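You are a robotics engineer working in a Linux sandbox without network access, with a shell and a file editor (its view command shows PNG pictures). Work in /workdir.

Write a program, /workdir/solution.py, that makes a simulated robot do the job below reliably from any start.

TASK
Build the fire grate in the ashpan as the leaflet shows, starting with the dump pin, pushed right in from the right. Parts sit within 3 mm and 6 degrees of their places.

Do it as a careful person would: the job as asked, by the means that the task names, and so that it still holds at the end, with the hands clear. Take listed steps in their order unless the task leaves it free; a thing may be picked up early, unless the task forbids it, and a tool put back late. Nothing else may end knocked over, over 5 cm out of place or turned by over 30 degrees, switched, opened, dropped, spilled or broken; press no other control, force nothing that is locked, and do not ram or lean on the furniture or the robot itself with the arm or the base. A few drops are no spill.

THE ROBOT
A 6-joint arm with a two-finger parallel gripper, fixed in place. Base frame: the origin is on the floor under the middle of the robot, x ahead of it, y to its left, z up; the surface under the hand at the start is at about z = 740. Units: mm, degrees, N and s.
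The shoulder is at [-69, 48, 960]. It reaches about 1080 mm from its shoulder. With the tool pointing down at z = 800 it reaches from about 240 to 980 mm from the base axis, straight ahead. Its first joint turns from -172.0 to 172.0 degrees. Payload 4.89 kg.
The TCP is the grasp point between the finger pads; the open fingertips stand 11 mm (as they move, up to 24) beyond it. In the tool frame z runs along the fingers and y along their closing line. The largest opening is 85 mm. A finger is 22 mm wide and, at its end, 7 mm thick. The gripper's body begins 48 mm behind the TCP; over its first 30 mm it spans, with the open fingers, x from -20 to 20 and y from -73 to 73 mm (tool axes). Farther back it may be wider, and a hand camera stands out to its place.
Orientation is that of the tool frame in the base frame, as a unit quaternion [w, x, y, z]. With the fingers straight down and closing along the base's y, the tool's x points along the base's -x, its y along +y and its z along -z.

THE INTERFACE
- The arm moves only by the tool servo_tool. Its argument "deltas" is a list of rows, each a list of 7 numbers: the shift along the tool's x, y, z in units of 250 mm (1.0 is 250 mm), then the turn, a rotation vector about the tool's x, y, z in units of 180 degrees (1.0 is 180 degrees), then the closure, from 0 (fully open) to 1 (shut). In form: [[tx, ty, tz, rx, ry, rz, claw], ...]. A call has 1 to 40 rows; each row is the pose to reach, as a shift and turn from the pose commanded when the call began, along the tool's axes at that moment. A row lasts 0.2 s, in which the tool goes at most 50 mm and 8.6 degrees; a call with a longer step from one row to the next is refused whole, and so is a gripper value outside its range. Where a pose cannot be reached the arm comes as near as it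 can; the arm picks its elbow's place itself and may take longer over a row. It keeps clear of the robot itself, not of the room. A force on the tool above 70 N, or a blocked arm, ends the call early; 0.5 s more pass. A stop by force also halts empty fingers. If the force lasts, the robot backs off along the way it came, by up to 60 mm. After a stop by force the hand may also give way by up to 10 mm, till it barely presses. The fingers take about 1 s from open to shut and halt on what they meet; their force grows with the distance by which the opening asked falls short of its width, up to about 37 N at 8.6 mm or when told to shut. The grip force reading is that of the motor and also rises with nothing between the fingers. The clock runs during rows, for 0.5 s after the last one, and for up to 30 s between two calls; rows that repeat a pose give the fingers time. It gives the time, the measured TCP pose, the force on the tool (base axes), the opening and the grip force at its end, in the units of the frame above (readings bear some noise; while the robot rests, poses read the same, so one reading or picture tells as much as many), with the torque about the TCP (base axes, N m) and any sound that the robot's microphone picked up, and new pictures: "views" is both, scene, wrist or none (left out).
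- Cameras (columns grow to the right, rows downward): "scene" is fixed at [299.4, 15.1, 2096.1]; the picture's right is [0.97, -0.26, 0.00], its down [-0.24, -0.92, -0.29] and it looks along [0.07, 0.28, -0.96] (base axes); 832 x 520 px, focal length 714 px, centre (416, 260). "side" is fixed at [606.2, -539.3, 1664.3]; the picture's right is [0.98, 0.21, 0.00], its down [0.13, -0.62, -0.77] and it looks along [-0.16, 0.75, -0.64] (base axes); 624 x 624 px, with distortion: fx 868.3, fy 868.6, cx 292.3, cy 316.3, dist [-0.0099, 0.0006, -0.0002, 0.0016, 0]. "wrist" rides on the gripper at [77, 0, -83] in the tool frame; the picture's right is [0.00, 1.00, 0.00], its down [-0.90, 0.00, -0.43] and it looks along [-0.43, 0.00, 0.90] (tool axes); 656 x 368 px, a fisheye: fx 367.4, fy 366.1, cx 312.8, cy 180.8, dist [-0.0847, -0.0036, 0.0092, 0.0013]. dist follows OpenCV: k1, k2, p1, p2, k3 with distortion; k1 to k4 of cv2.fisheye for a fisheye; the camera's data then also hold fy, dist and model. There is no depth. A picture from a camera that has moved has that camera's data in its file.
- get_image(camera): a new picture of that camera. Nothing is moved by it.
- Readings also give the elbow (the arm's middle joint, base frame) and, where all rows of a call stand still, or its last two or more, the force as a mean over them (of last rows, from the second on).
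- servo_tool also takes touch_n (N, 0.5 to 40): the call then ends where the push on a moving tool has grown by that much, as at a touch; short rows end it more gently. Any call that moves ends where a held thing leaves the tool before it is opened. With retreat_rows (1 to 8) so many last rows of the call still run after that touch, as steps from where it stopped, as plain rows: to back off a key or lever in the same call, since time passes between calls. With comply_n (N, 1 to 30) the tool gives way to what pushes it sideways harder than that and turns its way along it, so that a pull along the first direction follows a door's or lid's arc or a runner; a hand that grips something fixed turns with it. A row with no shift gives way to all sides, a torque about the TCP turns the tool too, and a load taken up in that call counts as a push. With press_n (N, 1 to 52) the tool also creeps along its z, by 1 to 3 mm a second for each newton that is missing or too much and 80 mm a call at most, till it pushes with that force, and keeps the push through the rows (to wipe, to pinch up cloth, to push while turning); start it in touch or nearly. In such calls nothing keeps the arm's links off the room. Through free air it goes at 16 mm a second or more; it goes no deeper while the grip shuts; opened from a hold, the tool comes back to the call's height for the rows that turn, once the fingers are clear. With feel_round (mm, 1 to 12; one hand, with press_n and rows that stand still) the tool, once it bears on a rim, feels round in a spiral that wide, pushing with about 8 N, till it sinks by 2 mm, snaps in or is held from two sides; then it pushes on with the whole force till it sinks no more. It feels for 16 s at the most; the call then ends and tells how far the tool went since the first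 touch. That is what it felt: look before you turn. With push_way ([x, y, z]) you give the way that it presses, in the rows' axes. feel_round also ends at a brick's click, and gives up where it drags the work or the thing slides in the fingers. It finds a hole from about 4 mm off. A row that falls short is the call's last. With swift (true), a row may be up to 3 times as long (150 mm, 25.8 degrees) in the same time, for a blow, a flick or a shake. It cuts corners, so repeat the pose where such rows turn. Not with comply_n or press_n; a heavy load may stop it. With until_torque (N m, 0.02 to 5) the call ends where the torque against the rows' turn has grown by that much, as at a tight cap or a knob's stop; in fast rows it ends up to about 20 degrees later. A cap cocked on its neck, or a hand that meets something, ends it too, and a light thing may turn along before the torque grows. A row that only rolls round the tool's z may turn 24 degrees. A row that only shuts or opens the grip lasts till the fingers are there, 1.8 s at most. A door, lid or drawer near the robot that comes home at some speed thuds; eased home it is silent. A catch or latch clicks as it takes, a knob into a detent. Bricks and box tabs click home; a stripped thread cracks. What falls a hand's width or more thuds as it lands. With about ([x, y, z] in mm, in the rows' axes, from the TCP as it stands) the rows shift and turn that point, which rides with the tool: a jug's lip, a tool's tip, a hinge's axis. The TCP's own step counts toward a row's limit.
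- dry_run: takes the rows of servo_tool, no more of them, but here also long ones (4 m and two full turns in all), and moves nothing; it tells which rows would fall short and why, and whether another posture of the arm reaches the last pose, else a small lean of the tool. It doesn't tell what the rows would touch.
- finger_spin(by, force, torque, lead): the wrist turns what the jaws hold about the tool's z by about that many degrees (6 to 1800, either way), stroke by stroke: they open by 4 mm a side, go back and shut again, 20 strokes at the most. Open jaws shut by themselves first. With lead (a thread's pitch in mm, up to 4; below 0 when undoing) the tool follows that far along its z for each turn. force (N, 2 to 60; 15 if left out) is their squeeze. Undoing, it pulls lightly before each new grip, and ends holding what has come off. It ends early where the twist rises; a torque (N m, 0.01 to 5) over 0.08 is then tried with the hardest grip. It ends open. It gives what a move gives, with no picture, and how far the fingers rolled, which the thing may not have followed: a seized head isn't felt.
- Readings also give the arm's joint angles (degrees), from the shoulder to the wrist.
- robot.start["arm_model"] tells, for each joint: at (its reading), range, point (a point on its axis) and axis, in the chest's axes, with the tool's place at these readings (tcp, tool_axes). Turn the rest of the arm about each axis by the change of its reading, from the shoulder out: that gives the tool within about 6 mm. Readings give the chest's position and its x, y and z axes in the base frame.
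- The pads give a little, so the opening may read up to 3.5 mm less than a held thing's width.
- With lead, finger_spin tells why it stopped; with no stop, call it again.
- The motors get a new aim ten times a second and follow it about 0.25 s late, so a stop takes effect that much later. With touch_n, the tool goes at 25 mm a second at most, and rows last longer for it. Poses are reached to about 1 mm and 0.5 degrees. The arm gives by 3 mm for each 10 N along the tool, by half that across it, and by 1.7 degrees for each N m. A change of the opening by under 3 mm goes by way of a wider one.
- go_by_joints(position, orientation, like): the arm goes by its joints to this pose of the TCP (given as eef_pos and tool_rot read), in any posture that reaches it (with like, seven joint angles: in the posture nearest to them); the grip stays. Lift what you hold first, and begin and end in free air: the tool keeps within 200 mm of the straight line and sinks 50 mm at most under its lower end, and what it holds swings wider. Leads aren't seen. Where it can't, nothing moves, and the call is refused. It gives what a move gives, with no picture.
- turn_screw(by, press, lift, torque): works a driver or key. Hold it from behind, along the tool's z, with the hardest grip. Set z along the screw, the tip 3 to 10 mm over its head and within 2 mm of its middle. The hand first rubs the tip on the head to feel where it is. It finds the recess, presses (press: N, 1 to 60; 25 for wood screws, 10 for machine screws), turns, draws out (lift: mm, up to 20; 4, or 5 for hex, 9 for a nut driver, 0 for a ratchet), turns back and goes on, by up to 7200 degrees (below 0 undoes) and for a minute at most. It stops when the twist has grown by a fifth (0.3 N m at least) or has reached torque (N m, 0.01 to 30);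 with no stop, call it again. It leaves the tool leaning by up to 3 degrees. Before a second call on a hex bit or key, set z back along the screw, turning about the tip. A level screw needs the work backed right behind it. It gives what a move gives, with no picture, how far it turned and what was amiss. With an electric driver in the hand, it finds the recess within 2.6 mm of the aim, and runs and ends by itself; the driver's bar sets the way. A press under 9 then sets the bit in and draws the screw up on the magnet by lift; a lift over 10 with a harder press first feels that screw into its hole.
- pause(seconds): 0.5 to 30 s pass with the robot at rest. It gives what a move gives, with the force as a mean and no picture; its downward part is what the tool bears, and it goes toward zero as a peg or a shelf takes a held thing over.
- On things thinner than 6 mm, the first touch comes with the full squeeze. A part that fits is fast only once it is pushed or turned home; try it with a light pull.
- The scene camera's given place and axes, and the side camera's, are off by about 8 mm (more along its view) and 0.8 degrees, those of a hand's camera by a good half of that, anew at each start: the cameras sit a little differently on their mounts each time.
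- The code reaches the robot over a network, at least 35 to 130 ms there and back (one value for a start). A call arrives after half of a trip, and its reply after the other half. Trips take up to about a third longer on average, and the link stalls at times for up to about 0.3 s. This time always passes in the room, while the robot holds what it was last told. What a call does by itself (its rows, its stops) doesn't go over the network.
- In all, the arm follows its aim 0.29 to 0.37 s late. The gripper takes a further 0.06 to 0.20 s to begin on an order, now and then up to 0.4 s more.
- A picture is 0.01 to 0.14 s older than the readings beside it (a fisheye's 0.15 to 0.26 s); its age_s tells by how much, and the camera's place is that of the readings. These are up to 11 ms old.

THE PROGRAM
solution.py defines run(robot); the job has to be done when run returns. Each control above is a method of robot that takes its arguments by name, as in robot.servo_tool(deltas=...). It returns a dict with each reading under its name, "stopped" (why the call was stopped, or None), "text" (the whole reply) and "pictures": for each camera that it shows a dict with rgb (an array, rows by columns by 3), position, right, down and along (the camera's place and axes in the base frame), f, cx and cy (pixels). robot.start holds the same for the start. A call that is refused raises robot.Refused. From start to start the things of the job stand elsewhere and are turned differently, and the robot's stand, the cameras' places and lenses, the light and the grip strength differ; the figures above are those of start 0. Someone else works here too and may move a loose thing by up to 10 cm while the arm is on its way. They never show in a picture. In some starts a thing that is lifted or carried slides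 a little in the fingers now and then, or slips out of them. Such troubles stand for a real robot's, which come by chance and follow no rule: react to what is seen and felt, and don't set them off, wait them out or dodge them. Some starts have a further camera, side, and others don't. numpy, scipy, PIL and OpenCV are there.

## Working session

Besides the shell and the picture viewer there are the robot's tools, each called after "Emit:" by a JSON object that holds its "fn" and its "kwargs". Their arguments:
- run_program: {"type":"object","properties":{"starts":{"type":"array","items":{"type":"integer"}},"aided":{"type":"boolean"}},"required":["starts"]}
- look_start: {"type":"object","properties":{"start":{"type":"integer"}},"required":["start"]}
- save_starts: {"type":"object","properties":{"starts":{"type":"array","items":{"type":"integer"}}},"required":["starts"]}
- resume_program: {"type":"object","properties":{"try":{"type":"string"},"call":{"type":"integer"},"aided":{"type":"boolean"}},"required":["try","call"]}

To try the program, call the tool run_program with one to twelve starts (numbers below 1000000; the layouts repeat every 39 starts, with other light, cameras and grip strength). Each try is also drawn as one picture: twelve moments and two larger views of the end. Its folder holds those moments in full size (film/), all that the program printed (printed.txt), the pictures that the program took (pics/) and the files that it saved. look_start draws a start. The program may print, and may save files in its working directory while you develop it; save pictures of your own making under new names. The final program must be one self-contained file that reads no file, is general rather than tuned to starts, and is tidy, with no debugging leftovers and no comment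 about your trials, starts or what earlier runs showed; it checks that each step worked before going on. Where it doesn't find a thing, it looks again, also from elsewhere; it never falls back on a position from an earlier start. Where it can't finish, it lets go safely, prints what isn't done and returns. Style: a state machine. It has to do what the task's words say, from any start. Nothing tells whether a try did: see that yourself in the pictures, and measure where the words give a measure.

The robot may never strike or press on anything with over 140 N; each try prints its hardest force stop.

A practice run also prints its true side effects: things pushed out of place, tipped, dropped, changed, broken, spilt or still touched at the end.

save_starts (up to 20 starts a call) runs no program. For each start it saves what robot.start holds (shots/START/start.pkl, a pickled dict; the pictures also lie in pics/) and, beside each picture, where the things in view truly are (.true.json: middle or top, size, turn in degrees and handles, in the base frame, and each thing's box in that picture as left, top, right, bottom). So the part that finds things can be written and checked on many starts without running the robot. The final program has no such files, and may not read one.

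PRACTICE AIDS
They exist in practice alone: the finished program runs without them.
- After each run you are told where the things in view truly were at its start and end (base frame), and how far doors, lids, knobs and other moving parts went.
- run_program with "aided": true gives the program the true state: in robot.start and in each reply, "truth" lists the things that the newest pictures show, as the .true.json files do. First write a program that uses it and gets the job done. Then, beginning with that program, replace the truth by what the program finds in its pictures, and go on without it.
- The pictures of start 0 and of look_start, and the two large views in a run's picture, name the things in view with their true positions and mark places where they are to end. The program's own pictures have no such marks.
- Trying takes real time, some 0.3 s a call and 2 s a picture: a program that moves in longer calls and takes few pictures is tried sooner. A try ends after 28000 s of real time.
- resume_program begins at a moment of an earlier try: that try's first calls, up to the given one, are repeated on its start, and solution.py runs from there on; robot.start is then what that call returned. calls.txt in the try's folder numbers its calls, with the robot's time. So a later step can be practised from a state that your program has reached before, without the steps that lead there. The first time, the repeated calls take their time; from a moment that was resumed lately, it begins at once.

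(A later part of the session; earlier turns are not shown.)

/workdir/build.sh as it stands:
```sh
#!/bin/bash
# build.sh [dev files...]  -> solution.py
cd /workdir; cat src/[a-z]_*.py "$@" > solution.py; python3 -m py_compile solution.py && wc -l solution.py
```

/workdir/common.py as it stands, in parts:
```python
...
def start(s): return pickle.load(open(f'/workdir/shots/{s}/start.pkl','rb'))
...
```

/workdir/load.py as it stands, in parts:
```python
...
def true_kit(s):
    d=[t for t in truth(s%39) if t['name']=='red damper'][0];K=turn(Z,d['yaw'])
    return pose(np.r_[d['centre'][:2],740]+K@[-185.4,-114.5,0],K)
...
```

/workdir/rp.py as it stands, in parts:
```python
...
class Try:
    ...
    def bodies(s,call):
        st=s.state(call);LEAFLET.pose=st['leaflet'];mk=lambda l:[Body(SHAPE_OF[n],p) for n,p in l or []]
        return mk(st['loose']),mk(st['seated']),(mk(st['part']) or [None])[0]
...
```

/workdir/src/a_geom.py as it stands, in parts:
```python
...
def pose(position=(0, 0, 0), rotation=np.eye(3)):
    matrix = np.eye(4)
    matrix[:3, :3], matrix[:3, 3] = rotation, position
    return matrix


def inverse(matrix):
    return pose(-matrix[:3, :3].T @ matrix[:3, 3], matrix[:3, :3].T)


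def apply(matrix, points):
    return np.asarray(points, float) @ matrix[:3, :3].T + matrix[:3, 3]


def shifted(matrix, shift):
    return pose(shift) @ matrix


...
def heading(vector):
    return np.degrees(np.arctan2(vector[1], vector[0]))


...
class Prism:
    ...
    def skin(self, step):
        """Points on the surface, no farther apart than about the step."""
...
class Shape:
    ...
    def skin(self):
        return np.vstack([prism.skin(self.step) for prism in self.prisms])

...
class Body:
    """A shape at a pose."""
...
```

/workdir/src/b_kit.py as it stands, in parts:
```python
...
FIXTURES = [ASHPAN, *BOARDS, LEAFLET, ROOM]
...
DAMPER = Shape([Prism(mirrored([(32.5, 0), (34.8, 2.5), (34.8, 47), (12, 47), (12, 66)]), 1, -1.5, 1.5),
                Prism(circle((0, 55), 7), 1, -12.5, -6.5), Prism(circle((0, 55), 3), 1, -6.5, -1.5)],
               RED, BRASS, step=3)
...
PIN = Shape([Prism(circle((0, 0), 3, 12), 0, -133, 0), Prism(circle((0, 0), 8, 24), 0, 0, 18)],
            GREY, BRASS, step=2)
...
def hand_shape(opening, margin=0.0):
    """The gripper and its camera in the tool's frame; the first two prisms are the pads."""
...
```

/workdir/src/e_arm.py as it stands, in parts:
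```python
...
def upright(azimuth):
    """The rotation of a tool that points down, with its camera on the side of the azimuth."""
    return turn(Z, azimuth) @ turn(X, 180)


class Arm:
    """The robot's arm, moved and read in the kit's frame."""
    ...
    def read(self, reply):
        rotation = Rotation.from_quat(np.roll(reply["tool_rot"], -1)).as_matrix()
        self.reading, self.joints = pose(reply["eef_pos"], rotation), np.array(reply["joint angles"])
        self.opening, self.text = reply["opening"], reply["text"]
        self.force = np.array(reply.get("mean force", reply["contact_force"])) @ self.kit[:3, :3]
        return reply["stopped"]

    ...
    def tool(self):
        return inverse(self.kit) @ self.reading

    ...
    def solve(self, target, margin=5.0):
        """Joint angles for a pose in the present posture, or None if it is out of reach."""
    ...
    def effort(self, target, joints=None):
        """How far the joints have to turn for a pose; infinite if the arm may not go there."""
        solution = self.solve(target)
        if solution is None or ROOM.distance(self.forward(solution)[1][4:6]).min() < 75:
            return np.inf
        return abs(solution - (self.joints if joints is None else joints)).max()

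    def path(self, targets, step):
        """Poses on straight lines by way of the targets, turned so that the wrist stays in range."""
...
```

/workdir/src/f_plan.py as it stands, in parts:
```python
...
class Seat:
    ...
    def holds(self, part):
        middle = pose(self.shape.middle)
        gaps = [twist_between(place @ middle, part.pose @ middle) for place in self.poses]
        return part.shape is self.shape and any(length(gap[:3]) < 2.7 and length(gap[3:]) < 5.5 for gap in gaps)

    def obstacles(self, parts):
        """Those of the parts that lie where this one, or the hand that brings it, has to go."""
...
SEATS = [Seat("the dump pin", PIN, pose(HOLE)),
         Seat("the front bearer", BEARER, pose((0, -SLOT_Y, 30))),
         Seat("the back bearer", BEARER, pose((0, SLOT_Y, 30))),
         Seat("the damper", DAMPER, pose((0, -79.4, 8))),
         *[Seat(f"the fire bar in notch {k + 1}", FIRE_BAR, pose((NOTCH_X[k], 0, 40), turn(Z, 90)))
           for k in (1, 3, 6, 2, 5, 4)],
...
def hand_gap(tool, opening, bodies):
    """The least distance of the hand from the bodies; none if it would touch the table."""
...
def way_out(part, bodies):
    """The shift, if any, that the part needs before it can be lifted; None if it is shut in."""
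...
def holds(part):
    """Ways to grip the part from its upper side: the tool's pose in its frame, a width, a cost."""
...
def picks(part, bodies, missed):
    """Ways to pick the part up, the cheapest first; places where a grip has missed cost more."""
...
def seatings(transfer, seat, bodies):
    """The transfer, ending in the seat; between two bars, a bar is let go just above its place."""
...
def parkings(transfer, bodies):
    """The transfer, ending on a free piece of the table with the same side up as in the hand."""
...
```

Emit:
{"fn": "run_program", "kwargs": {"starts": [0,28,13,2,4,6], "aided": true}}

```text
start 0: the program ran to its end; ended at 716 s after 499 calls; force stops 0; side effects: none; picture: runs/013_start0/film.png
truly, at the start (base frame, mm): tall side bar middle [272.0, 598.0, 768.0], turned -45.0 degrees; grey fire bar middle [402.0, 677.0, 754.0], turned 16.0 degrees; grey fire bar middle [371.0, 391.0, 743.0], turned -23.0 degrees; grey fire bar middle [293.0, 576.0, 764.0], turned -45.0 degrees; grey fire bar middle [315.0, 555.0, 764.0], turned -45.0 degrees; grey fire bar middle [429.0, 202.0, 754.0], turned 168.0 degrees; grey fire bar middle [380.0, 270.0, 754.0], turned -22.0 degrees; tall side bar middle [336.0, 534.0, 768.0], turned -45.0 degrees; toothed bearer middle [647.0, 315.0, 759.0], turned -45.0 degrees; toothed bearer middle [679.0, 346.0, 759.0], turned -45.0 degrees; red damper middle [707.0, 374.0, 779.0], turned -45.0 degrees; dump pin middle [585.0, 249.0, 748.0], turned -10.0 degrees; steel fire arch middle [83.0, 602.0, 760.0], turned 86.0 degrees
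truly, at the end (base frame, mm): tall side bar middle [464.0, 454.0, 798.0], turned -45.0 degrees; grey fire bar middle [508.0, 410.0, 794.0], turned -45.0 degrees; grey fire bar middle [500.0, 420.0, 794.0], turned -45.0 degrees; grey fire bar middle [474.0, 446.0, 794.0], turned -45.0 degrees; grey fire bar middle [491.0, 428.0, 794.0], turned -45.0 degrees; grey fire bar middle [483.0, 437.0, 794.0], turned 135.0 degrees; grey fire bar middle [517.0, 402.0, 794.0], turned -45.0 degrees; tall side bar middle [526.0, 393.0, 798.0], turned -45.0 degrees; toothed bearer middle [463.0, 392.0, 783.0], turned -45.0 degrees; toothed bearer middle [527.0, 456.0, 783.0], turned -45.0 degrees; red damper middle [434.0, 364.0, 781.0], turned -45.0 degrees; dump pin middle [468.0, 388.0, 767.0], turned -45.0 degrees; steel fire arch middle [530.0, 460.0, 818.0], turned 135.0 degrees; fire grate leaflet middle [688.0, 618.0, 873.0], turned -47.0 degrees; brass hanger nut middle [682.0, 117.0, 745.0], turned -45.0 degrees; red spring buckle middle [824.0, 223.0, 765.0], turned -39.0 degrees
seated 13 setbacks 0 clock 715.8

start 28: the program ran to its end; ended at 1070 s after 1101 calls; force stops 0; side effects: none; picture: runs/013_start28/film.png
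truly, at the start (base frame, mm): tall side bar middle [480.0, -665.0, 768.0], turned 180.0 degrees; grey fire bar middle [576.0, -767.0, 754.0], turned 16.0 degrees; grey fire bar middle [608.0, -611.0, 754.0], turned -8.0 degrees; grey fire bar middle [247.0, -588.0, 754.0], turned -103.0 degrees; grey fire bar middle [360.0, -531.0, 754.0], turned 90.0 degrees; grey fire bar middle [360.0, -665.0, 764.0], turned -180.0 degrees; grey fire bar middle [198.0, -783.0, 762.0], turned 88.0 degrees; tall side bar middle [390.0, -665.0, 768.0], turned 180.0 degrees; toothed bearer middle [15.0, -730.0, 759.0], turned 180.0 degrees; toothed bearer middle [15.0, -775.0, 759.0], turned 180.0 degrees; red damper middle [15.0, -814.0, 779.0], turned 180.0 degrees; dump pin middle [-93.0, -595.0, 746.0], turned -65.0 degrees; steel fire arch middle [358.0, -825.0, 760.0], turned -10.0 degrees; brass hanger nut middle [-150.0, -615.0, 745.0], turned 180.0 degrees
truly, at the end (base frame, mm): tall side bar middle [480.0, -665.0, 768.0], turned 180.0 degrees; grey fire bar middle [576.0, -767.0, 754.0], turned 16.0 degrees; grey fire bar middle [608.0, -611.0, 754.0], turned -8.0 degrees; grey fire bar middle [247.0, -588.0, 754.0], turned -103.0 degrees; grey fire bar middle [360.0, -531.0, 754.0], turned 90.0 degrees; grey fire bar middle [360.0, -665.0, 764.0], turned -180.0 degrees; grey fire bar middle [198.0, -783.0, 762.0], turned 88.0 degrees; tall side bar middle [390.0, -665.0, 768.0], turned 180.0 degrees; toothed bearer middle [15.0, -730.0, 759.0], turned 180.0 degrees; toothed bearer middle [15.0, -775.0, 759.0], turned 180.0 degrees; red damper middle [15.0, -814.0, 779.0], turned 180.0 degrees; dump pin middle [-93.0, -595.0, 746.0], turned -65.0 degrees; steel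 fire arch middle [358.0, -825.0, 760.0], turned -10.0 degrees; brass hanger nut middle [-150.0, -615.0, 745.0], turned 180.0 degrees; steel centre nut middle [-175.0, -670.0, 746.0], turned 180.0 degrees; red clamp block middle [-175.0, -725.0, 744.0], turned 173.0 degrees
NISH: the arm fell short
FINISH: the arm fell short
FINISH: the arm fell short
FINISH: the arm fell short
FINISH: the arm fell short
FINISH: the arm fell short
FINISH: the arm fell short
FINISH: the arm fell short
FINISH: the arm fell short
FINISH: the arm fell short
FINISH: the arm fell short
FINISH: the arm fell short
FINISH: the arm fell short
FINISH: the arm fell short
FINISH: the arm fell short
FINISH: the arm fell short
FINISH: the arm fell short
FINISH: the arm fell short
FINISH: the arm fell short
FINISH: the arm fell short
FINISH: the arm fell short
FINISH: the arm fell short
FINISH: the arm fell short
FINISH: the arm fell short
FINISH: the arm fell short
FINISH: the arm fell short
FINISH: the arm fell short
FINISH: the arm fell short
FINISH: the arm fell short
FINISH: the arm fell short
FINISH: the arm fell short
FINISH: the arm fell short
FINISH: the arm fell short
FINISH: the arm fell short
FINISH: the arm fell short
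FINISH: the arm fell short
FINISH: the arm fell short
FINISH: the arm fell short
FINISH: the arm fell short
FINISH: the arm fell short
FINISH: the arm fell short
FINISH: the arm fell short
FINISH: the arm fell short
FINISH: the arm fell short
FINISH: the arm fell short
FINISH: the arm fell short
FINISH: the arm fell short
FINISH: the arm fell short
FINISH: the arm fell short
FINISH: the arm fell short
FINISH: the arm fell short
FINISH: the arm fell short
FINISH: the arm fell short
FINISH: the arm fell short
FINISH: the arm fell short
FINISH: the arm fell short
FINISH: the arm fell short
FINISH: the arm fell short
un
    job.run()
    ~~~~~~~^^
  File "solution.py", line 1259, in run
    state = getattr(self, state.name.lower())()
  File "solution.py", line 1657, in wrap
    out = f()
  File "solution.py", line 1557, in finish
    self.withdraw()
    ~~~~~~~~~~~~~^^
  File "solution.py", line 1551, in withdraw
    arm.set_fingers(min(arm.opening + 8, 85))
    ~~~~~~~~~~~~~~~^^^^^^^^^^^^^^^^^^^^^^^^^^
  File "solution.py", line 963, in set_fingers
    self.send([self.aim] * 2)
    ~~~~~~~~~^^^^^^^^^^^^^^^^
  File "solution.py", line 1619, in dsend
    r = send(poses, **o)
  File "solution.py", line 919, in send
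    stopped = self.read(self.robot.servo_tool(deltas=self.rows(poses), views="none", **options))
                        ~~~~~~~~~~~~~~~~~~~~~^^^^^^^^^^^^^^^^^^^^^^^^^^^^^^^^^^^^^^^^^^^^^^^^^^
  File "solution.py", line 1594, in call
    raise RuntimeError('call cap')
RuntimeError: call cap

seated 0 setbacks 521 clock 1068.7

start 13: the program ran to its end; ended at 359 s after 293 calls; force stops 0; side effects: none; picture: runs/013_start13/film.png
truly, at the start (base frame, mm): tall side bar middle [484.0, 598.0, 768.0], turned -45.0 degrees; grey fire bar middle [602.0, 343.0, 758.0], turned -57.0 degrees; grey fire bar middle [463.0, 619.0, 764.0], turned -45.0 degrees; grey fire bar middle [375.0, 654.0, 754.0], turned 136.0 degrees; grey fire bar middle [552.0, 664.0, 754.0], turned -136.0 degrees; grey fire bar middle [668.0, 508.0, 754.0], turned -42.0 degrees; grey fire bar middle [590.0, 491.0, 764.0], turned -45.0 degrees; tall side bar middle [548.0, 534.0, 768.0], turned -45.0 degrees; toothed bearer middle [859.0, 315.0, 759.0], turned -45.0 degrees; toothed bearer middle [891.0, 346.0, 759.0], turned -45.0 degrees; red damper middle [919.0, 374.0, 779.0], turned -45.0 degrees; dump pin middle [732.0, 179.0, 748.0], turned -112.0 degrees; steel fire arch middle [578.0, 709.0, 760.0], turned 131.0 degrees
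truly, at the end (base frame, mm): tall side bar middle [484.0, 598.0, 768.0], turned -45.0 degrees; grey fire bar middle [602.0, 343.0, 758.0], turned -57.0 degrees; grey fire bar middle [463.0, 619.0, 764.0], turned -45.0 degrees; grey fire bar middle [375.0, 654.0, 754.0], turned 136.0 degrees; grey fire bar middle [552.0, 664.0, 754.0], turned -136.0 degrees; grey fire bar middle [668.0, 508.0, 754.0], turned -42.0 degrees; grey fire bar middle [590.0, 491.0, 764.0], turned -45.0 degrees; tall side bar middle [548.0, 534.0, 768.0], turned -45.0 degrees; toothed bearer middle [676.0, 392.0, 783.0], turned -45.0 degrees; toothed bearer middle [739.0, 456.0, 783.0], turned -45.0 degrees; red damper middle [919.0, 374.0, 779.0], turned -45.0 degrees; dump pin middle [680.0, 388.0, 767.0], turned -45.0 degrees; steel fire arch middle [578.0, 709.0, 760.0], turned 131.0 degrees; fire grate leaflet middle [861.0, 656.0, 873.0], turned -44.0 degrees; red spring buckle middle [1036.0, 223.0, 765.0], turned -39.0 degrees; red clamp block middle [990.0, 177.0, 744.0], turned -52.0 degrees
CHOOSE: no part can be gripped for the damper
CHOOSE: no part can be gripped for the damper
CHOOSE: no part can be gripped for the damper
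CHOOSE: no part can be gripped for the damper
CHOOSE: no part can be gripped for the damper
Not done: the damper is not in its place.
Not done: the fire bar in notch 2 is not in its place.
Not done: the fire bar in notch 4 is not in its place.
Not done: the fire bar in notch 7 is not in its place.
Not done: the fire bar in notch 3 is not in its place.
Not done: the fire bar in notch 6 is not in its place.
Not done: the fire bar in notch 5 is not in its place.
Not done: the left side bar is not in its place.
Not done: the right side bar is not in its place.
Not done: the fire arch is not in its place.
seated 3 setbacks 5 clock 358.6

start 2: the program ran to its end; ended at 246 s after 242 calls; force stops 0; side effects: none; picture: runs/013_start2/film.png
truly, at the start (base frame, mm): tall side bar middle [308.0, 562.0, 768.0], turned -45.0 degrees; grey fire bar middle [197.0, 568.0, 754.0], turned 142.0 degrees; grey fire bar middle [286.0, 583.0, 764.0], turned -45.0 degrees; grey fire bar middle [365.0, 330.0, 754.0], turned 162.0 degrees; grey fire bar middle [350.0, 520.0, 764.0], turned -45.0 degrees; grey fire bar middle [460.0, 611.0, 754.0], turned -171.0 degrees; grey fire bar middle [601.0, 264.0, 754.0], turned -172.0 degrees; tall side bar middle [371.0, 499.0, 768.0], turned -45.0 degrees; toothed bearer middle [682.0, 279.0, 759.0], turned -45.0 degrees; toothed bearer middle [714.0, 311.0, 759.0], turned -45.0 degrees; red damper middle [742.0, 339.0, 779.0], turned -45.0 degrees; dump pin middle [566.0, 149.0, 748.0], turned 99.0 degrees; steel fire arch middle [344.0, 749.0, 760.0], turned 94.0 degrees; brass hanger nut middle [718.0, 81.0, 745.0], turned -45.0 degrees; brass hanger nut middle [753.0, 46.0, 745.0], turned -45.0 degrees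; brass axlebox cover middle [794.0, 9.0, 756.0], turned -45.0 degrees
truly, at the end (base frame, mm): tall side bar middle [308.0, 562.0, 768.0], turned -45.0 degrees; grey fire bar middle [197.0, 568.0, 754.0], turned 142.0 degrees; grey fire bar middle [286.0, 583.0, 764.0], turned -45.0 degrees; grey fire bar middle [365.0, 330.0, 754.0], turned 162.0 degrees; grey fire bar middle [350.0, 520.0, 764.0], turned -45.0 degrees; grey fire bar middle [460.0, 611.0, 754.0], turned -171.0 degrees; grey fire bar middle [606.0, 42.0, 754.0], turned 135.0 degrees; tall side bar middle [371.0, 499.0, 768.0], turned -45.0 degrees; toothed bearer middle [682.0, 279.0, 759.0], turned -45.0 degrees; toothed bearer middle [714.0, 311.0, 759.0], turned -45.0 degrees; red damper middle [742.0, 339.0, 779.0], turned -45.0 degrees; dump pin middle [566.0, 149.0, 748.0], turned 99.0 degrees; steel fire arch middle [344.0, 749.0, 760.0], turned 94.0 degrees; fire grate leaflet middle [712.0, 582.0, 873.0], turned -46.0 degrees; red clamp block middle [813.0, 141.0, 744.0], turned -52.0 degrees; brass hanger nut middle [718.0, 81.0, 745.0], turned -45.0 degrees
CHOOSE: no part can be gripped for the dump pin
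CHOOSE: no part can be gripped for the dump pin
CHOOSE: no part can be gripped for the dump pin
CHOOSE: no part can be gripped for the dump pin
CHOOSE: no part can be gripped for the dump pin
Not done: the dump pin is not in its place.
Not done: the front bearer is not in its place.
Not done: the back bearer is not in its place.
Not done: the damper is not in its place.
Not done: the fire bar in notch 2 is not in its place.
Not done: the fire bar in notch 4 is not in its place.
Not done: the fire bar in notch 7 is not in its place.
Not done: the fire bar in notch 3 is not in its place.
Not done: the fire bar in notch 6 is not in its place.
Not done: the fire bar in notch 5 is not in its place.
Not done: the left side bar is not in its place.
Not done: the right side bar is not in its place.
Not done: the fire arch is not in its place.
seated 0 setbacks 5 clock 245.9

start 4: the program ran to its end; ended at 377 s after 324 calls; force stops 0; side effects: none; picture: runs/013_start4/film.png
truly, at the start (base frame, mm): tall side bar middle [272.0, 598.0, 768.0], turned -45.0 degrees; grey fire bar middle [162.0, 704.0, 754.0], turned -153.0 degrees; grey fire bar middle [251.0, 619.0, 764.0], turned -45.0 degrees; grey fire bar middle [205.0, 506.0, 754.0], turned 42.0 degrees; grey fire bar middle [291.0, 735.0, 754.0], turned 133.0 degrees; grey fire bar middle [581.0, 326.0, 755.0], turned -121.0 degrees; grey fire bar middle [323.0, 374.0, 754.0], turned 164.0 degrees; tall side bar middle [336.0, 534.0, 768.0], turned -45.0 degrees; toothed bearer middle [647.0, 315.0, 759.0], turned -45.0 degrees; toothed bearer middle [679.0, 346.0, 759.0], turned -45.0 degrees; red damper middle [707.0, 374.0, 779.0], turned -45.0 degrees; dump pin middle [604.0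, 205.0, 746.0], turned 130.0 degrees; steel fire arch middle [452.0, 640.0, 760.0], turned -40.0 degrees
truly, at the end (base frame, mm): tall side bar middle [272.0, 598.0, 768.0], turned -45.0 degrees; grey fire bar middle [162.0, 704.0, 754.0], turned -153.0 degrees; grey fire bar middle [251.0, 619.0, 764.0], turned -45.0 degrees; grey fire bar middle [205.0, 506.0, 754.0], turned 42.0 degrees; grey fire bar middle [291.0, 735.0, 754.0], turned 133.0 degrees; grey fire bar middle [511.0, 73.0, 754.0], turned -135.0 degrees; grey fire bar middle [323.0, 374.0, 754.0], turned 164.0 degrees; tall side bar middle [336.0, 534.0, 768.0], turned -45.0 degrees; toothed bearer middle [463.0, 392.0, 783.0], turned -45.0 degrees; toothed bearer middle [530.0, 453.0, 787.0], turned -45.0 degrees; red damper middle [707.0, 374.0, 779.0], turned -45.0 degrees; dump pin middle [468.0, 388.0, 767.0], turned -45.0 degrees; steel fire arch middle [452.0, 640.0, 760.0], turned -40.0 degrees; fire grate leaflet middle [694.0, 622.0, 873.0], turned -45.0 degrees; steel centre nut middle [644.0, 132.0, 746.0], turned -41.0 degrees; red spring buckle middle [824.0, 223.0, 765.0], turned -39.0 degrees
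CHECK: the back bearer is not in its place
CHOOSE: no part was found for the back bearer
CHOOSE: no part was found for the back bearer
CHOOSE: no part was found for the back bearer
CHOOSE: no part was found for the back bearer
Not done: the back bearer is not in its place.
Not done: the damper is not in its place.
Not done: the fire bar in notch 2 is not in its place.
Not done: the fire bar in notch 4 is not in its place.
Not done: the fire bar in notch 7 is not in its place.
Not done: the fire bar in notch 3 is not in its place.
Not done: the fire bar in notch 6 is not in its place.
Not done: the fire bar in notch 5 is not in its place.
Not done: the left side bar is not in its place.
Not done: the right side bar is not in its place.
Not done: the fire arch is not in its place.
seated 2 setbacks 5 clock 377.3

start 6: the program ran to its end; ended at 220 s after 211 calls; force stops 0; side effects: none; picture: runs/013_start6/film.png
truly, at the start (base frame, mm): tall side bar middle [715.0, 280.0, 768.0], turned -90.0 degrees; grey fire bar middle [670.0, 420.0, 754.0], turned -74.0 degrees; grey fire bar middle [591.0, 72.0, 754.0], turned -156.0 degrees; grey fire bar middle [913.0, 199.0, 754.0], turned 177.0 degrees; grey fire bar middle [860.0, 3.0, 743.0], turned -179.0 degrees; grey fire bar middle [715.0, 160.0, 764.0], turned -90.0 degrees; grey fire bar middle [727.0, 90.0, 754.0], turned 95.0 degrees; tall side bar middle [715.0, 190.0, 768.0], turned -90.0 degrees; toothed bearer middle [780.0, -185.0, 759.0], turned -90.0 degrees; toothed bearer middle [825.0, -185.0, 759.0], turned -90.0 degrees; red damper middle [865.0, -185.0, 779.0], turned -90.0 degrees; dump pin middle [676.0, -73.0, 752.0], turned 153.0 degrees; steel fire arch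 middle [833.0, 225.0, 760.0], turned -96.0 degrees; brass hanger nut middle [665.0, -350.0, 745.0], turned -90.0 degrees; brass hanger nut middle [665.0, -400.0, 745.0], turned -90.0 degrees
truly, at the end (base frame, mm): tall side bar middle [715.0, 280.0, 768.0], turned -90.0 degrees; grey fire bar middle [670.0, 420.0, 754.0], turned -74.0 degrees; grey fire bar middle [591.0, 72.0, 754.0], turned -156.0 degrees; grey fire bar middle [913.0, 199.0, 754.0], turned 177.0 degrees; grey fire bar middle [860.0, 3.0, 743.0], turned -179.0 degrees; grey fire bar middle [715.0, 160.0, 764.0], turned -90.0 degrees; grey fire bar middle [727.0, 90.0, 754.0], turned 95.0 degrees; tall side bar middle [715.0, 190.0, 768.0], turned -90.0 degrees; toothed bearer middle [780.0, -185.0, 759.0], turned -90.0 degrees; toothed bearer middle [825.0, -185.0, 759.0], turned -90.0 degrees; red damper middle [865.0, -185.0, 779.0], turned -90.0 degrees; dump pin middle [676.0, -73.0, 752.0], turned 153.0 degrees; steel fire arch middle [833.0, 225.0, 760.0], turned -96.0 degrees; fire grate leaflet middle [1035.0, -45.0, 873.0], turned -90.0 degrees; red spring buckle middle [840.0, -375.0, 765.0], turned -84.0 degrees; red clamp block middle [775.0, -375.0, 744.0], turned -97.0 degrees
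CHOOSE: no part can be gripped for the dump pin
CHOOSE: no part can be gripped for the dump pin
CHOOSE: no part can be gripped for the dump pin
CHOOSE: no part can be gripped for the dump pin
CHOOSE: no part can be gripped for the dump pin
Not done: the dump pin is not in its place.
Not done: the front bearer is not in its place.
Not done: the back bearer is not in its place.
Not done: the damper is not in its place.
Not done: the fire bar in notch 2 is not in its place.
Not done: the fire bar in notch 4 is not in its place.
Not done: the fire bar in notch 7 is not in its place.
Not done: the fire bar in notch 3 is not in its place.
Not done: the fire bar in notch 6 is not in its place.
Not done: the fire bar in notch 5 is not in its place.
Not done: the left side bar is not in its place.
Not done: the right side bar is not in its place.
Not done: the fire arch is not in its place.
seated 0 setbacks 5 clock 220.2
```

```bash
cd /workdir; head -8 runs/013_start28/trace.txt | cut -c1-330; echo; grep -v "dry" runs/013_start4/trace.txt | sed -n '22,50p' | cut -c1-200
```

```text
1 0s FIND_KIT (1 cpu) 
32 28s dry 4 would fall short: row 4 (row 4: the arm would meet the robot's body; short by 6.0 mm and 3.0 degrees; no clear posture reaches the last pose from here; it does with the tool turned by [-10.0, 11.0, 2.
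36 32s dry 1 would fall short: row 1 (row 1: the arm would meet the robot's body; short by 187.0 mm and 18.0 degrees; another posture of the arm reaches the last pose)
37 32s dry 1 would fall short: row 1 (row 1: the arm would meet the robot's body; short by 175.0 mm and 12.0 degrees; another posture of the arm reaches the last pose)
38 32s dry 1 would fall short: row 1 (row 1: the arm would meet the robot's body; short by 166.0 mm and 16.0 degrees; another posture of the arm reaches the last pose)
39 32s dry 1 would fall short: row 1 (row 1: the arm would meet the robot's body; short by 154.0 mm and 7.0 degrees; another posture of the arm reaches the last pose)
40 32s dry 2 would fall short: row 1, 2 (row 1: the arm would meet the robot's body; short by 59.0 mm and 11.0 degrees; another posture of the arm reaches the last pose)
41 32s dry 1 would fall short: row 1 (row 1: the arm would meet the robot's body; short by 145.0 mm and 14.0 degrees; another posture of the arm reaches the last pose)

79 98s T insert [69.6 -0.3 17.5] 67 z 46 op 15.5
80 106s T insert [69.4 -0.4 18.2] 67 z 45 op 15.5
83 111s T insert [98.4 0.1 18.5] 67 z 46 op 0.0
84 113s T insert [86.5 0.3 17.5] 67 z 45 op 0.0
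84 113s feel 10 [93.1 -44.1 45.2][-180 0 -180] F [0.8 -1 0] op 0.0 STOP 
85 115s T insert [94.5 1 68.5] 67 z 96 op 0.0
91 119s inspect dump pin q 0.67 [62.1 -44.9 26.9][0 0 0] moved [-1.2 0.1 -0.1 0 0.1 0.1] T-est [2.1 0.5 0] yaw -0 tilt 67
91 119s CHOOSE (2 cpu) 
97 126s inspect toothed bearer q 0.60 [185.2 30.4 5.5][0 0 0] moved [0 -0.2 -1 -0.7 0.4 0.1] T-est [-0.3 0.2 0.5] yaw -0 tilt 0
99 126s LOCATE grip [-6 0 31][-180 0 -180] w 6.0 op 20.0 cost 2 out [0 0 0] goal [0 -45 30][0 0 0] drop 0.0
102 134s T grasp [-5.3 0.4 18.2] 0 z 37 op 5.9
103 137s T grasp [-5.3 0 17.7] 0 z 62 op 5.9
104 139s T carry [-5.9 0.4 17.5] 0 z 117 op 5.9
105 139s CARRY q 0.69 slide [-0.6 0 0 0 0 0] T-est [1 0.4 1.1] yaw 0 tilt 0
106 141s T insert [-5.4 0.1 17.6] 0 z 93 op 5.9
107 144s T insert [-5.4 -0.1 17.7] 1 z 62 op 5.9
115 151s inspect toothed bearer q 0.58 [0 -45.4 29.3][-1 0 0] moved [0 -0.4 -0.7 -0.5 -0.2 0.1] T-est [0.4 0 0.7] yaw -0 tilt 0
115 151s CHOOSE (2 cpu) 
121 157s inspect toothed bearer q 0.56 [184.9 75.2 6.4][0 0 0] moved [0 0.1 0 0 0.2 -0.1] T-est [0.7 -0.2 -0.4] yaw 0 tilt 0
122 157s LOCATE (2 cpu) grip [-30 0 37][-180 0 -180] w 6.0 op 20.0 cost 16 out [0 0 0] goal [0 45 30][0 0 0] drop 0.0
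129 171s T grasp [-30.5 0.2 24.3] 0 z 43 op 6.1
130 174s T grasp [-30.6 0 24.3] 0 z 68 op 6.1
131 176s T carry [-30.6 -0.5 24] 0 z 121 op 6.1
132 176s CARRY q 0.62 slide [-1.6 0 0 0 0 0] T-est [1.7 -0.5 -0.1] yaw 0 tilt 0
133 178s T insert [-30.5 0 24.2] 0 z 98 op 6.1
134 179s T insert [-30.5 0 23.9] 0 z 98 op 6.1
135 180s T insert [-30.5 0.3 24.5] 1 z 98 op 6.1
136 183s T insert [-30.1 -0.1 16.9] 13 z 75 op 6.1
136 183s feel 12 [-29.8 45.4 74.8][-180 0 180] F [0.5 0.8 0.4] op 6.1 STOP 
```

```bash
cd /workdir; cat > t1.py <<'E'
from rp import *
class R:
    def __init__(s,st): s.start=st
for s,shape,k in ((2,PIN,0),(6,PIN,0),(13,DAMPER,3)):
    T=Try('013_start%d'%s)
    loose,seated,_=T.bodies([e for e in T.states if e['state']=='choose'][-1]['call']+1)
    arm=Arm(R(start(s)));arm.kit=T.kit;arm.joints=arm.solve(pose((0,-100,200),upright(270)),-10)
    p=[b for b in loose if b.shape is shape][0];bodies=FIXTURES+seated+[b for b in loose if b is not p]
    print(s,p.pose[:3,3],p.pose[:3,0],'way',way_out(p,bodies),'obst',[b.middle for b in SEATS[k].obstacles(loose)])
    for grip,w,c in holds(p):
        pk=p.pose@grip
        print('  gaps',[round(hand_gap(pk,w+sp,bodies),1) for sp in (14,8,4)],'low',Body(hand_shape(round(w+8)),pk).skin[:,2].min().round(1),'joints',arm.solve(pk,-10),arm.effort(pk))
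    for t in picks(p,bodies,[]):
        print('  seat',len(list(seatings(t,SEATS[k],bodies))),[arm.effort(x.goal@x.grip) for x in seatings(t,SEATS[k],bodies)],'park',[arm.effort(x.goal@x.grip)<999 for x in parkings(t,bodies)])
E
python3 t1.py
```

```text
2 [ 148.74 -111.99   12.58] [-0.81  0.58  0.08] way [0. 0. 0.] obst []
  gaps [np.float64(-3.5), np.float64(-3.2), np.float64(-3.5)] low 7.2 joints [  7.22  27.6    0.   117.97 145.41  85.49 -92.12] 70.36558428318706
6 [  47.76 -124.94    8.66] [-0.45 -0.89 -0.06] way [0. 0. 0.] obst []
  gaps [np.float64(15.0), np.float64(15.0), np.float64(15.0)] low 1.5 joints [ -18.02   29.45   -0.    117.58  150.55   90.56 -171.01] inf
  seat 1 [np.float64(84.3947191784458)] park [np.True_, np.True_, np.True_, np.True_, np.True_, np.True_, np.True_, np.True_, np.True_, np.True_, np.True_, np.True_, np.True_, np.True_, np.True_, np.True_]
13 [185.07 120.44   6.58] [ 1. -0. -0.] way [0. 0. 0.] obst [array([ -16.52, -131.67,   17.44])]
  gaps [np.float64(15.1), np.float64(15.1), np.float64(15.1)] low 58.2 joints None inf
  gaps [np.float64(15.1), np.float64(15.1), np.float64(15.1)] low 58.2 joints None inf
  seat 1 [np.float64(89.46176893567231)] park [np.True_, np.True_, np.True_, np.True_, np.True_, np.True_, np.True_, np.True_, np.True_, np.True_, np.True_, np.True_, np.True_, np.True_, np.True_, np.True_]
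  seat 1 [np.float64(90.54041601119869)] park [np.True_, np.True_, np.True_, np.True_, np.True_, np.True_, np.True_, np.True_, np.True_, np.True_, np.True_, np.True_, np.True_, np.True_, np.True_, np.True_]
```

```bash
cd /workdir; grep -v " dry " runs/013_start28/trace.txt | head -8 | cut -c1-420; grep " dry " runs/013_start28/trace.txt | wc -l; python3 - <<'E'
from load import *
st=start(28); m=st['arm_model']
for k in m: print(k, np.array(m[k]).round(1).tolist() if k!='note' else m[k])
print(st['joint angles'], st['eef_pos'], st['chest position'])
rows=[]
for s in range(39):
    K=true_kit(s);st=start(s)
    sh=np.array(st['chest position'])+np.array(st['arm_model']['point'][0])
    rows.append('%d:(%d,%d)y%d sh(%d,%d,%d)'%(s,*K[:2,3],heading(K[:,0]),*apply(inverse(K),sh)))
print('  '.join(rows))
E
```

```text
1 0s FIND_KIT (1 cpu) 
52 37s SURVEY (9 cpu) seated 0 loose 13; bar[-280 -35 29] bar[-190 -35 28] bar[-160 -35 24] per[185 115 39] rer[185 75 19] rer[185 30 20] bar[-47 -112 14] pin[293 -106 7] bar[-376 67 14] bar[-160 -169 14] rch[-158 125 21] bar[2 83 21] bar[-408 -89 14]
58 53s inspect dump pin q 0.88 [268.8 -55 7.9][0 -2 115] moved [-0.7 0.1 -0.6 0 -0.4 0.1] T-est [-0.8 1.7 0.3] yaw -0 tilt 2
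59 53s LOCATE grip [14 0 18.1][-180 0 -180] w 16.0 op 30.0 cost 4 out [0 0 0] goal [63.3 -45 27][0 0 0] drop 0.0
60 55s SETBACK grasp the arm fell short 
62 57s SETBACK recover the arm fell short 
64 59s SETBACK recover the arm fell short 
66 61s SETBACK recover the arm fell short 
12
at [-108.8, -4.1, 0.0, 98.7, 94.6, 90.0, -108.8]
range [[-170.0, 170.0], [-95.0, 112.0], [0.0, 0.0], [2.0, 164.0], [-66.0, 273.0], [-170.0, 170.0], [-175.0, 175.0]]
point [[60.0, 0.0, 0.0], [190.7, -44.4, 0.0], [190.7, -44.4, 0.0], [76.4, 26.5, 423.9], [-49.4, -343.4, 392.7], [70.9, -384.3, 392.7], [38.7, -479.0, 292.7]]
axis [[0.0, 0.0, 1.0], [0.9, -0.3, 0.0], [0.0, 0.0, 0.0], [0.9, -0.3, 0.0], [-0.9, 0.3, 0.0], [0.3, 0.9, -0.0], [-0.0, -0.0, -1.0]]Traceback (most recent call last):
  File "<stdin>", line 3, in <module>
numpy._core._exceptions._UFuncOutputCastingError: Cannot cast ufunc 'multiply' output from dtype('float64') to dtype('bool') with casting rule 'same_kind'
```

View /workdir/runs/013_start28/film.png

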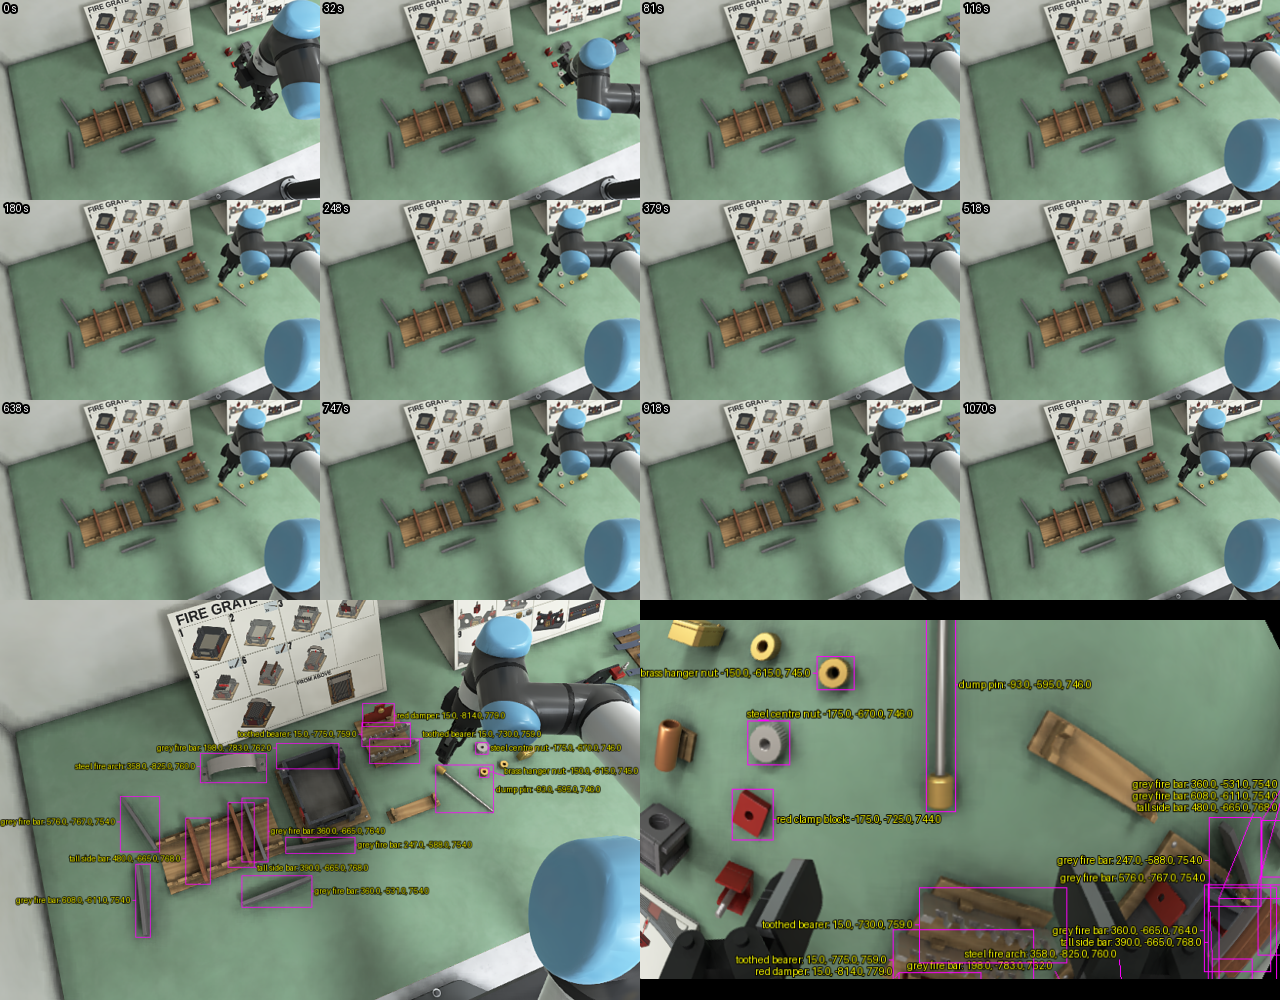

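```bash
cd /workdir; python3 - <<'E'
from load import *
class R:
    def __init__(s,st): s.start=st
rows=[]
for s in range(39):
    K=true_kit(s);st=start(s);arm=Arm(R(st));arm.kit=K
    p0=np.array(st['arm_model']['point'][0])
    j=[arm.solve(pose(p,upright(270)),-100) for p in ((-450,-100,100),(300,-100,100))]
    rows.append('%d: y%d p0%s sh%s j1 %s'%(s,round(heading(K[:,0])),p0.round().astype(int)[:2],apply(inverse(K),p0+st['chest position']).round().astype(int),[None if q is None else int(q[0]) for q in j]))
print('\n'.join('   '.join(rows[k:k+2]) for k in range(0,39,2)))
E
grep " dry " runs/013_start28/trace.txt | sed -n '1p;12p' ; sed -n 56,66p runs/013_start28/calls.txt
```

```text
0: y-45 p0[60  0] sh[  -8 -608  220] j1 [74, 0]   1: y-90 p0[60  0] sh[-200 -641  220] j1 [11, -53]
2: y-45 p0[60  0] sh[ -57 -607  220] j1 [70, -2]   3: y-90 p0[60  0] sh[-200 -640  220] j1 [11, -53]
4: y-45 p0[60  0] sh[  -8 -607  220] j1 [74, 0]   5: y-45 p0[60  0] sh[  43 -608  220] j1 [78, 4]
6: y-90 p0[60  0] sh[   0 -690  220] j1 [26, -38]   7: y-45 p0[60  0] sh[-107 -707  220] j1 [63, 0]
8: y-45 p0[60  0] sh[  43 -608  220] j1 [78, 4]   9: y-45 p0[60  0] sh[ -57 -657  220] j1 [68, 0]
10: y-45 p0[60  0] sh[  -8 -607  220] j1 [74, 0]   11: y-45 p0[60  0] sh[-157 -607  220] j1 [61, -8]
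12: y-90 p0[60  0] sh[-150 -689  220] j1 [15, -47]   13: y-45 p0[60  0] sh[-158 -757  220] j1 [58, 0]
14: y-45 p0[60  0] sh[ -57 -708  220] j1 [67, 3]   15: y-45 p0[60  0] sh[  -8 -607  220] j1 [74, 0]
16: y-45 p0[60  0] sh[-157 -708  220] j1 [59, -2]   17: y-45 p0[60  0] sh[-107 -608  220] j1 [66, -5]
18: y-45 p0[60  0] sh[  -7 -658  220] j1 [72, 4]   19: y-45 p0[60  0] sh[ -57 -607  220] j1 [70, -2]
20: y-90 p0[60  0] sh[-100 -540  220] j1 [24, -55]   21: y-90 p0[60  0] sh[-100 -539  220] j1 [24, -55]
22: y-90 p0[60  0] sh[-100 -640  220] j1 [20, -48]   23: y-45 p0[60  0] sh[-107 -758  220] j1 [62, 3]
24: y-45 p0[60  0] sh[ -57 -708  220] j1 [67, 3]   25: y-45 p0[60  0] sh[ -57 -607  220] j1 [70, -2]
26: y-45 p0[60  0] sh[ -57 -757  220] j1 [65, 6]   27: y-45 p0[60  0] sh[  93 -708  220] j1 [77, 14]
28: y180 p0[60  0] sh[ 141 -699  220] j1 [-54, -117]   29: y-45 p0[60  0] sh[  43 -608  220] j1 [78, 4]
30: y-45 p0[60  0] sh[ -57 -708  220] j1 [67, 3]   31: y-45 p0[60  0] sh[  43 -658  220] j1 [76, 7]
32: y-45 p0[60  0] sh[ -57 -708  220] j1 [67, 3]   33: y-45 p0[60  0] sh[-157 -708  220] j1 [59, -2]
34: y-45 p0[60  0] sh[ -57 -607  220] j1 [70, -2]   35: y-45 p0[60  0] sh[  -7 -707  220] j1 [70, 6]
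36: y-45 p0[60  0] sh[  -7 -658  220] j1 [72, 4]   37: y-45 p0[60  0] sh[-107 -658  220] j1 [64, -2]
38: y-135 p0[60  0] sh[-142 -657  220] j1 [-28, -94]
32 28s dry 4 would fall short: row 4 (row 4: the arm would meet the robot's body; short by 6.0 mm and 3.0 degrees; no clear posture reaches the last pose from here; it does with the tool turned by [-10.0, 11.0, 2.
46 32s dry 2 would fall short: row 1, 2 (row 1: the arm would meet the robot's body; short by 39.0 mm and 9.0 degrees; another posture of the arm reaches the last pose)
56 50.1 s dry_run
57 52.6 s servo_tool
58 52.6 s get_image
59 52.9 s dry_run
60 54.8 s servo_tool
61 56.0 s servo_tool
62 56.9 s servo_tool
63 58.2 s servo_tool
64 59.1 s servo_tool
65 60.4 s servo_tool
66 61.2 s servo_tool
```

```bash
cd /workdir; cat > dev_probe.py <<'E'

import pickle
np.set_printoptions(precision=1, suppress=True, linewidth=200)
def run(robot):
    print(list(robot.start.keys()))
    r=robot.pause(seconds=0.5)
    print(r['joint angles'], r['eef_pos'])
    st=pickle.loads(bytes.fromhex(ST))
    robot.start.update({k:v for k,v in r.items() if k not in ('pictures',)}); robot.start.setdefault('arm_model',st['arm_model'])
    arm=Arm(robot); arm.kit=st['kit']
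    out=[]
    for x in (180,220,250,280,310,340):
        for y in (-200,-60,100):
            for z in (20,120,250):
                t=pose((x,y,z),upright(270));j=arm.solve(t,-10)
                if j is None: continue
                txt=robot.dry_run(deltas=arm.rows([t]))['text']
                out.append((j[0],j[1],j[3],'every row' in txt))
    out.sort()
    print(' '.join('%.0f,%.0f%s'%(a,b,'' if ok else 'X') for a,b,c,ok in out))
    t=pose((300,-60,120),upright(270))
    for k in range(3):
        try:
            r=robot.servo_tool(deltas=arm.rows(arm.path([t],45)) if k==0 else [[0,0,0,0,0,0,0]]*2,views='none')
        except Exception as e: print(e);break
        arm.read(r);print(r['text'][:60].replace('\n',' '),[l for l in r['text'].split('\n') if l.split(':')[0] not in r],r['stopped'],arm.tool[:3,3],arm.joints)
E
python3 - <<'E'
from rp import *
T=Try('013_start28')
open('v/st.py','w').write('ST=%r\n'%pickle.dumps(dict(kit=T.kit,arm_model=start(28)['arm_model'])).hex())
E
./build.sh v/st.py dev_probe.py
```

```text
1592 solution.py
```

Emit:
{"fn": "resume_program", "kwargs": {"try": "013_start28", "call": 57}}

```text
start 28: the program ran to its end; ended at 62 s after 58 calls; force stops 0; side effects: none; picture: runs/014_start28/film.png
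truly, at the start (base frame, mm): tall side bar middle [480.0, -665.0, 768.0], turned 180.0 degrees; grey fire bar middle [576.0, -767.0, 754.0], turned 16.0 degrees; grey fire bar middle [608.0, -611.0, 754.0], turned -8.0 degrees; grey fire bar middle [247.0, -588.0, 754.0], turned -103.0 degrees; grey fire bar middle [360.0, -531.0, 754.0], turned 90.0 degrees; grey fire bar middle [360.0, -665.0, 764.0], turned -180.0 degrees; grey fire bar middle [198.0, -783.0, 762.0], turned 88.0 degrees; tall side bar middle [390.0, -665.0, 768.0], turned 180.0 degrees; toothed bearer middle [15.0, -730.0, 759.0], turned 180.0 degrees; toothed bearer middle [15.0, -775.0, 759.0], turned 180.0 degrees; red damper middle [15.0, -814.0, 779.0], turned 180.0 degrees; dump pin middle [-93.0, -595.0, 746.0], turned -65.0 degrees; steel fire arch middle [358.0, -825.0, 760.0], turned -10.0 degrees; brass hanger nut middle [-150.0, -615.0, 745.0], turned 180.0 degrees
truly, at the end (base frame, mm): tall side bar middle [480.0, -665.0, 768.0], turned 180.0 degrees; grey fire bar middle [576.0, -767.0, 754.0], turned 16.0 degrees; grey fire bar middle [608.0, -611.0, 754.0], turned -8.0 degrees; grey fire bar middle [247.0, -588.0, 754.0], turned -103.0 degrees; grey fire bar middle [360.0, -531.0, 754.0], turned 90.0 degrees; grey fire bar middle [360.0, -665.0, 764.0], turned -180.0 degrees; grey fire bar middle [198.0, -783.0, 762.0], turned 88.0 degrees; tall side bar middle [390.0, -665.0, 768.0], turned 180.0 degrees; toothed bearer middle [15.0, -730.0, 759.0], turned 180.0 degrees; toothed bearer middle [15.0, -775.0, 759.0], turned 180.0 degrees; red damper middle [15.0, -814.0, 779.0], turned 180.0 degrees; dump pin middle [-93.0, -595.0, 746.0], turned -65.0 degrees; steel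 fire arch middle [358.0, -825.0, 760.0], turned -10.0 degrees; brass hanger nut middle [-150.0, -615.0, 745.0], turned 180.0 degrees; steel centre nut middle [-175.0, -670.0, 746.0], turned 180.0 degrees; brass hanger nut middle [-200.0, -615.0, 745.0], turned 180.0 degrees
['stopped', 'text', 'clock', 'eef_pos', 'tool_rot', 'contact_force', 'moment', 'opening', 'finger_force', 'joint angles', 'elbow', "joints allow a turn about the tool's z of", 'chest position', 'chest axes', 'pictures', 'arm_model']
[-113.8, 49.2, 0.0, 60.4, 79.7, 97.9, -55.8] [-113.5, -642.7, 848.3]
-126,8X -126,29X -126,18X -123,28X -123,17X -123,7X -121,28X -121,16X -121,5X -119,41X -119,33X -119,25X -118,27X -118,15X -118,4X -117,40X -117,32X -117,24X -114,27X -114,14X -114,4X -114,40 -114,23X -114,31X -113,59 -113,53 -113,49 -112,39 -112,22X -112,30X -111,58 -111,52 -111,48 -110,26X -110,14X -110,3X -109,57 -109,51 -109,47 -109,39 -109,22X -109,30 -107,57 -107,50 -107,46 -106,38 -106,21 -106,29 -105,56 -105,50 -105,45 -102,56 -102,49 -102,45
clock: 60.1 eef_pos: [-106.1, -641.1, 855.7] tool_rot: [-0.0 [] None [305.8 -59.2 115.7] [-114.8   38.6    0.    78.4  102.7   93.9  -40.3]
clock: 61.2 eef_pos: [-106.2, -641.1, 855.6] tool_rot: [-0.0 [] None [305.9 -59.2 115.6] [-114.8   38.6    0.    78.4  102.7   93.9  -40.3]
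clock: 62.2 eef_pos: [-106.2, -641.1, 855.6] tool_rot: [-0.0 [] None [305.9 -59.2 115.6] [-114.8   38.6    0.    78.4  102.7   93.9  -40.3]
```

```bash
cd /workdir; cat > dev_probe.py <<'E'

import pickle
np.set_printoptions(precision=1, suppress=True, linewidth=200)
def run(robot):
    st=pickle.loads(bytes.fromhex(ST))
    arm=Arm(robot); arm.kit=st['kit']
    def show(r):
        arm.read(r);print([l[:230] for l in r['text'].split('\n') if l.split(':')[0] not in r],r['stopped'],arm.tool[:3,3],arm.joints)
    show(robot.start)
    for k in range(3):
        show(robot.servo_tool(deltas=[[0,0,0,0,0,0,0]]*2,views='none'))
    arm.command=arm.reading
    show(robot.servo_tool(deltas=arm.rows(arm.path([shifted(arm.aim,(-40,0,0))],20)),views='none'))
    show(robot.servo_tool(deltas=[[0,0,0,0,0,0,0]]*2,views='none'))
    arm.command=arm.reading
    show(robot.servo_tool(deltas=arm.rows(arm.path([shifted(arm.aim,(-40,0,0))],20)),views='none'))
E
./build.sh v/st.py dev_probe.py
```

```text
1582 solution.py
```

Emit:
{"fn": "resume_program", "kwargs": {"try": "013_start28", "call": 60}}

```text
start 28: the program ran to its end; ended at 62 s after 6 calls; force stops 0; side effects: none; picture: runs/015_start28/film.png
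truly, at the start (base frame, mm): tall side bar middle [480.0, -665.0, 768.0], turned 180.0 degrees; grey fire bar middle [576.0, -767.0, 754.0], turned 16.0 degrees; grey fire bar middle [608.0, -611.0, 754.0], turned -8.0 degrees; grey fire bar middle [247.0, -588.0, 754.0], turned -103.0 degrees; grey fire bar middle [360.0, -531.0, 754.0], turned 90.0 degrees; grey fire bar middle [360.0, -665.0, 764.0], turned -180.0 degrees; grey fire bar middle [198.0, -783.0, 762.0], turned 88.0 degrees; tall side bar middle [390.0, -665.0, 768.0], turned 180.0 degrees; toothed bearer middle [15.0, -730.0, 759.0], turned 180.0 degrees; toothed bearer middle [15.0, -775.0, 759.0], turned 180.0 degrees; red damper middle [15.0, -814.0, 779.0], turned 180.0 degrees; dump pin middle [-93.0, -595.0, 746.0], turned -65.0 degrees; steel fire arch middle [358.0, -825.0, 760.0], turned -10.0 degrees; brass hanger nut middle [-150.0, -615.0, 745.0], turned 180.0 degrees
truly, at the end (base frame, mm): tall side bar middle [480.0, -665.0, 768.0], turned 180.0 degrees; grey fire bar middle [576.0, -767.0, 754.0], turned 16.0 degrees; grey fire bar middle [608.0, -611.0, 754.0], turned -8.0 degrees; grey fire bar middle [247.0, -588.0, 754.0], turned -103.0 degrees; grey fire bar middle [360.0, -531.0, 754.0], turned 90.0 degrees; grey fire bar middle [360.0, -665.0, 764.0], turned -180.0 degrees; grey fire bar middle [198.0, -783.0, 762.0], turned 88.0 degrees; tall side bar middle [390.0, -665.0, 768.0], turned 180.0 degrees; toothed bearer middle [15.0, -730.0, 759.0], turned 180.0 degrees; toothed bearer middle [15.0, -775.0, 759.0], turned 180.0 degrees; red damper middle [15.0, -814.0, 779.0], turned 180.0 degrees; dump pin middle [-93.0, -595.0, 746.0], turned -65.0 degrees; steel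 fire arch middle [358.0, -825.0, 760.0], turned -10.0 degrees; brass hanger nut middle [-150.0, -615.0, 745.0], turned 180.0 degrees; steel centre nut middle [-175.0, -670.0, 746.0], turned 180.0 degrees; red clamp block middle [-175.0, -725.0, 744.0], turned 173.0 degrees
[] None [272.3 -47.4 116.4] [-113.1   34.2    0.    87.5  117.1   90.1  -49.6]
[] None [272.4 -47.4 116.4] [-113.1   34.2    0.    87.5  117.1   90.1  -49.6]
[] None [272.4 -47.4 116.4] [-113.1   34.2    0.    87.5  117.1   90.1  -49.6]
[] None [272.4 -47.4 116.4] [-113.1   34.2    0.    87.5  117.1   90.1  -49.6]
[] None [231.8 -46.7 115.7] [-109.8   33.5    0.    88.9  117.8   89.9  -46.3]
[] None [232.1 -46.7 115.5] [-109.8   33.5    0.    88.9  117.8   89.8  -46.4]
[] None [190.9 -47.4 116.4] [-106.5   32.8    0.    90.   118.2   89.6  -43. ]
```

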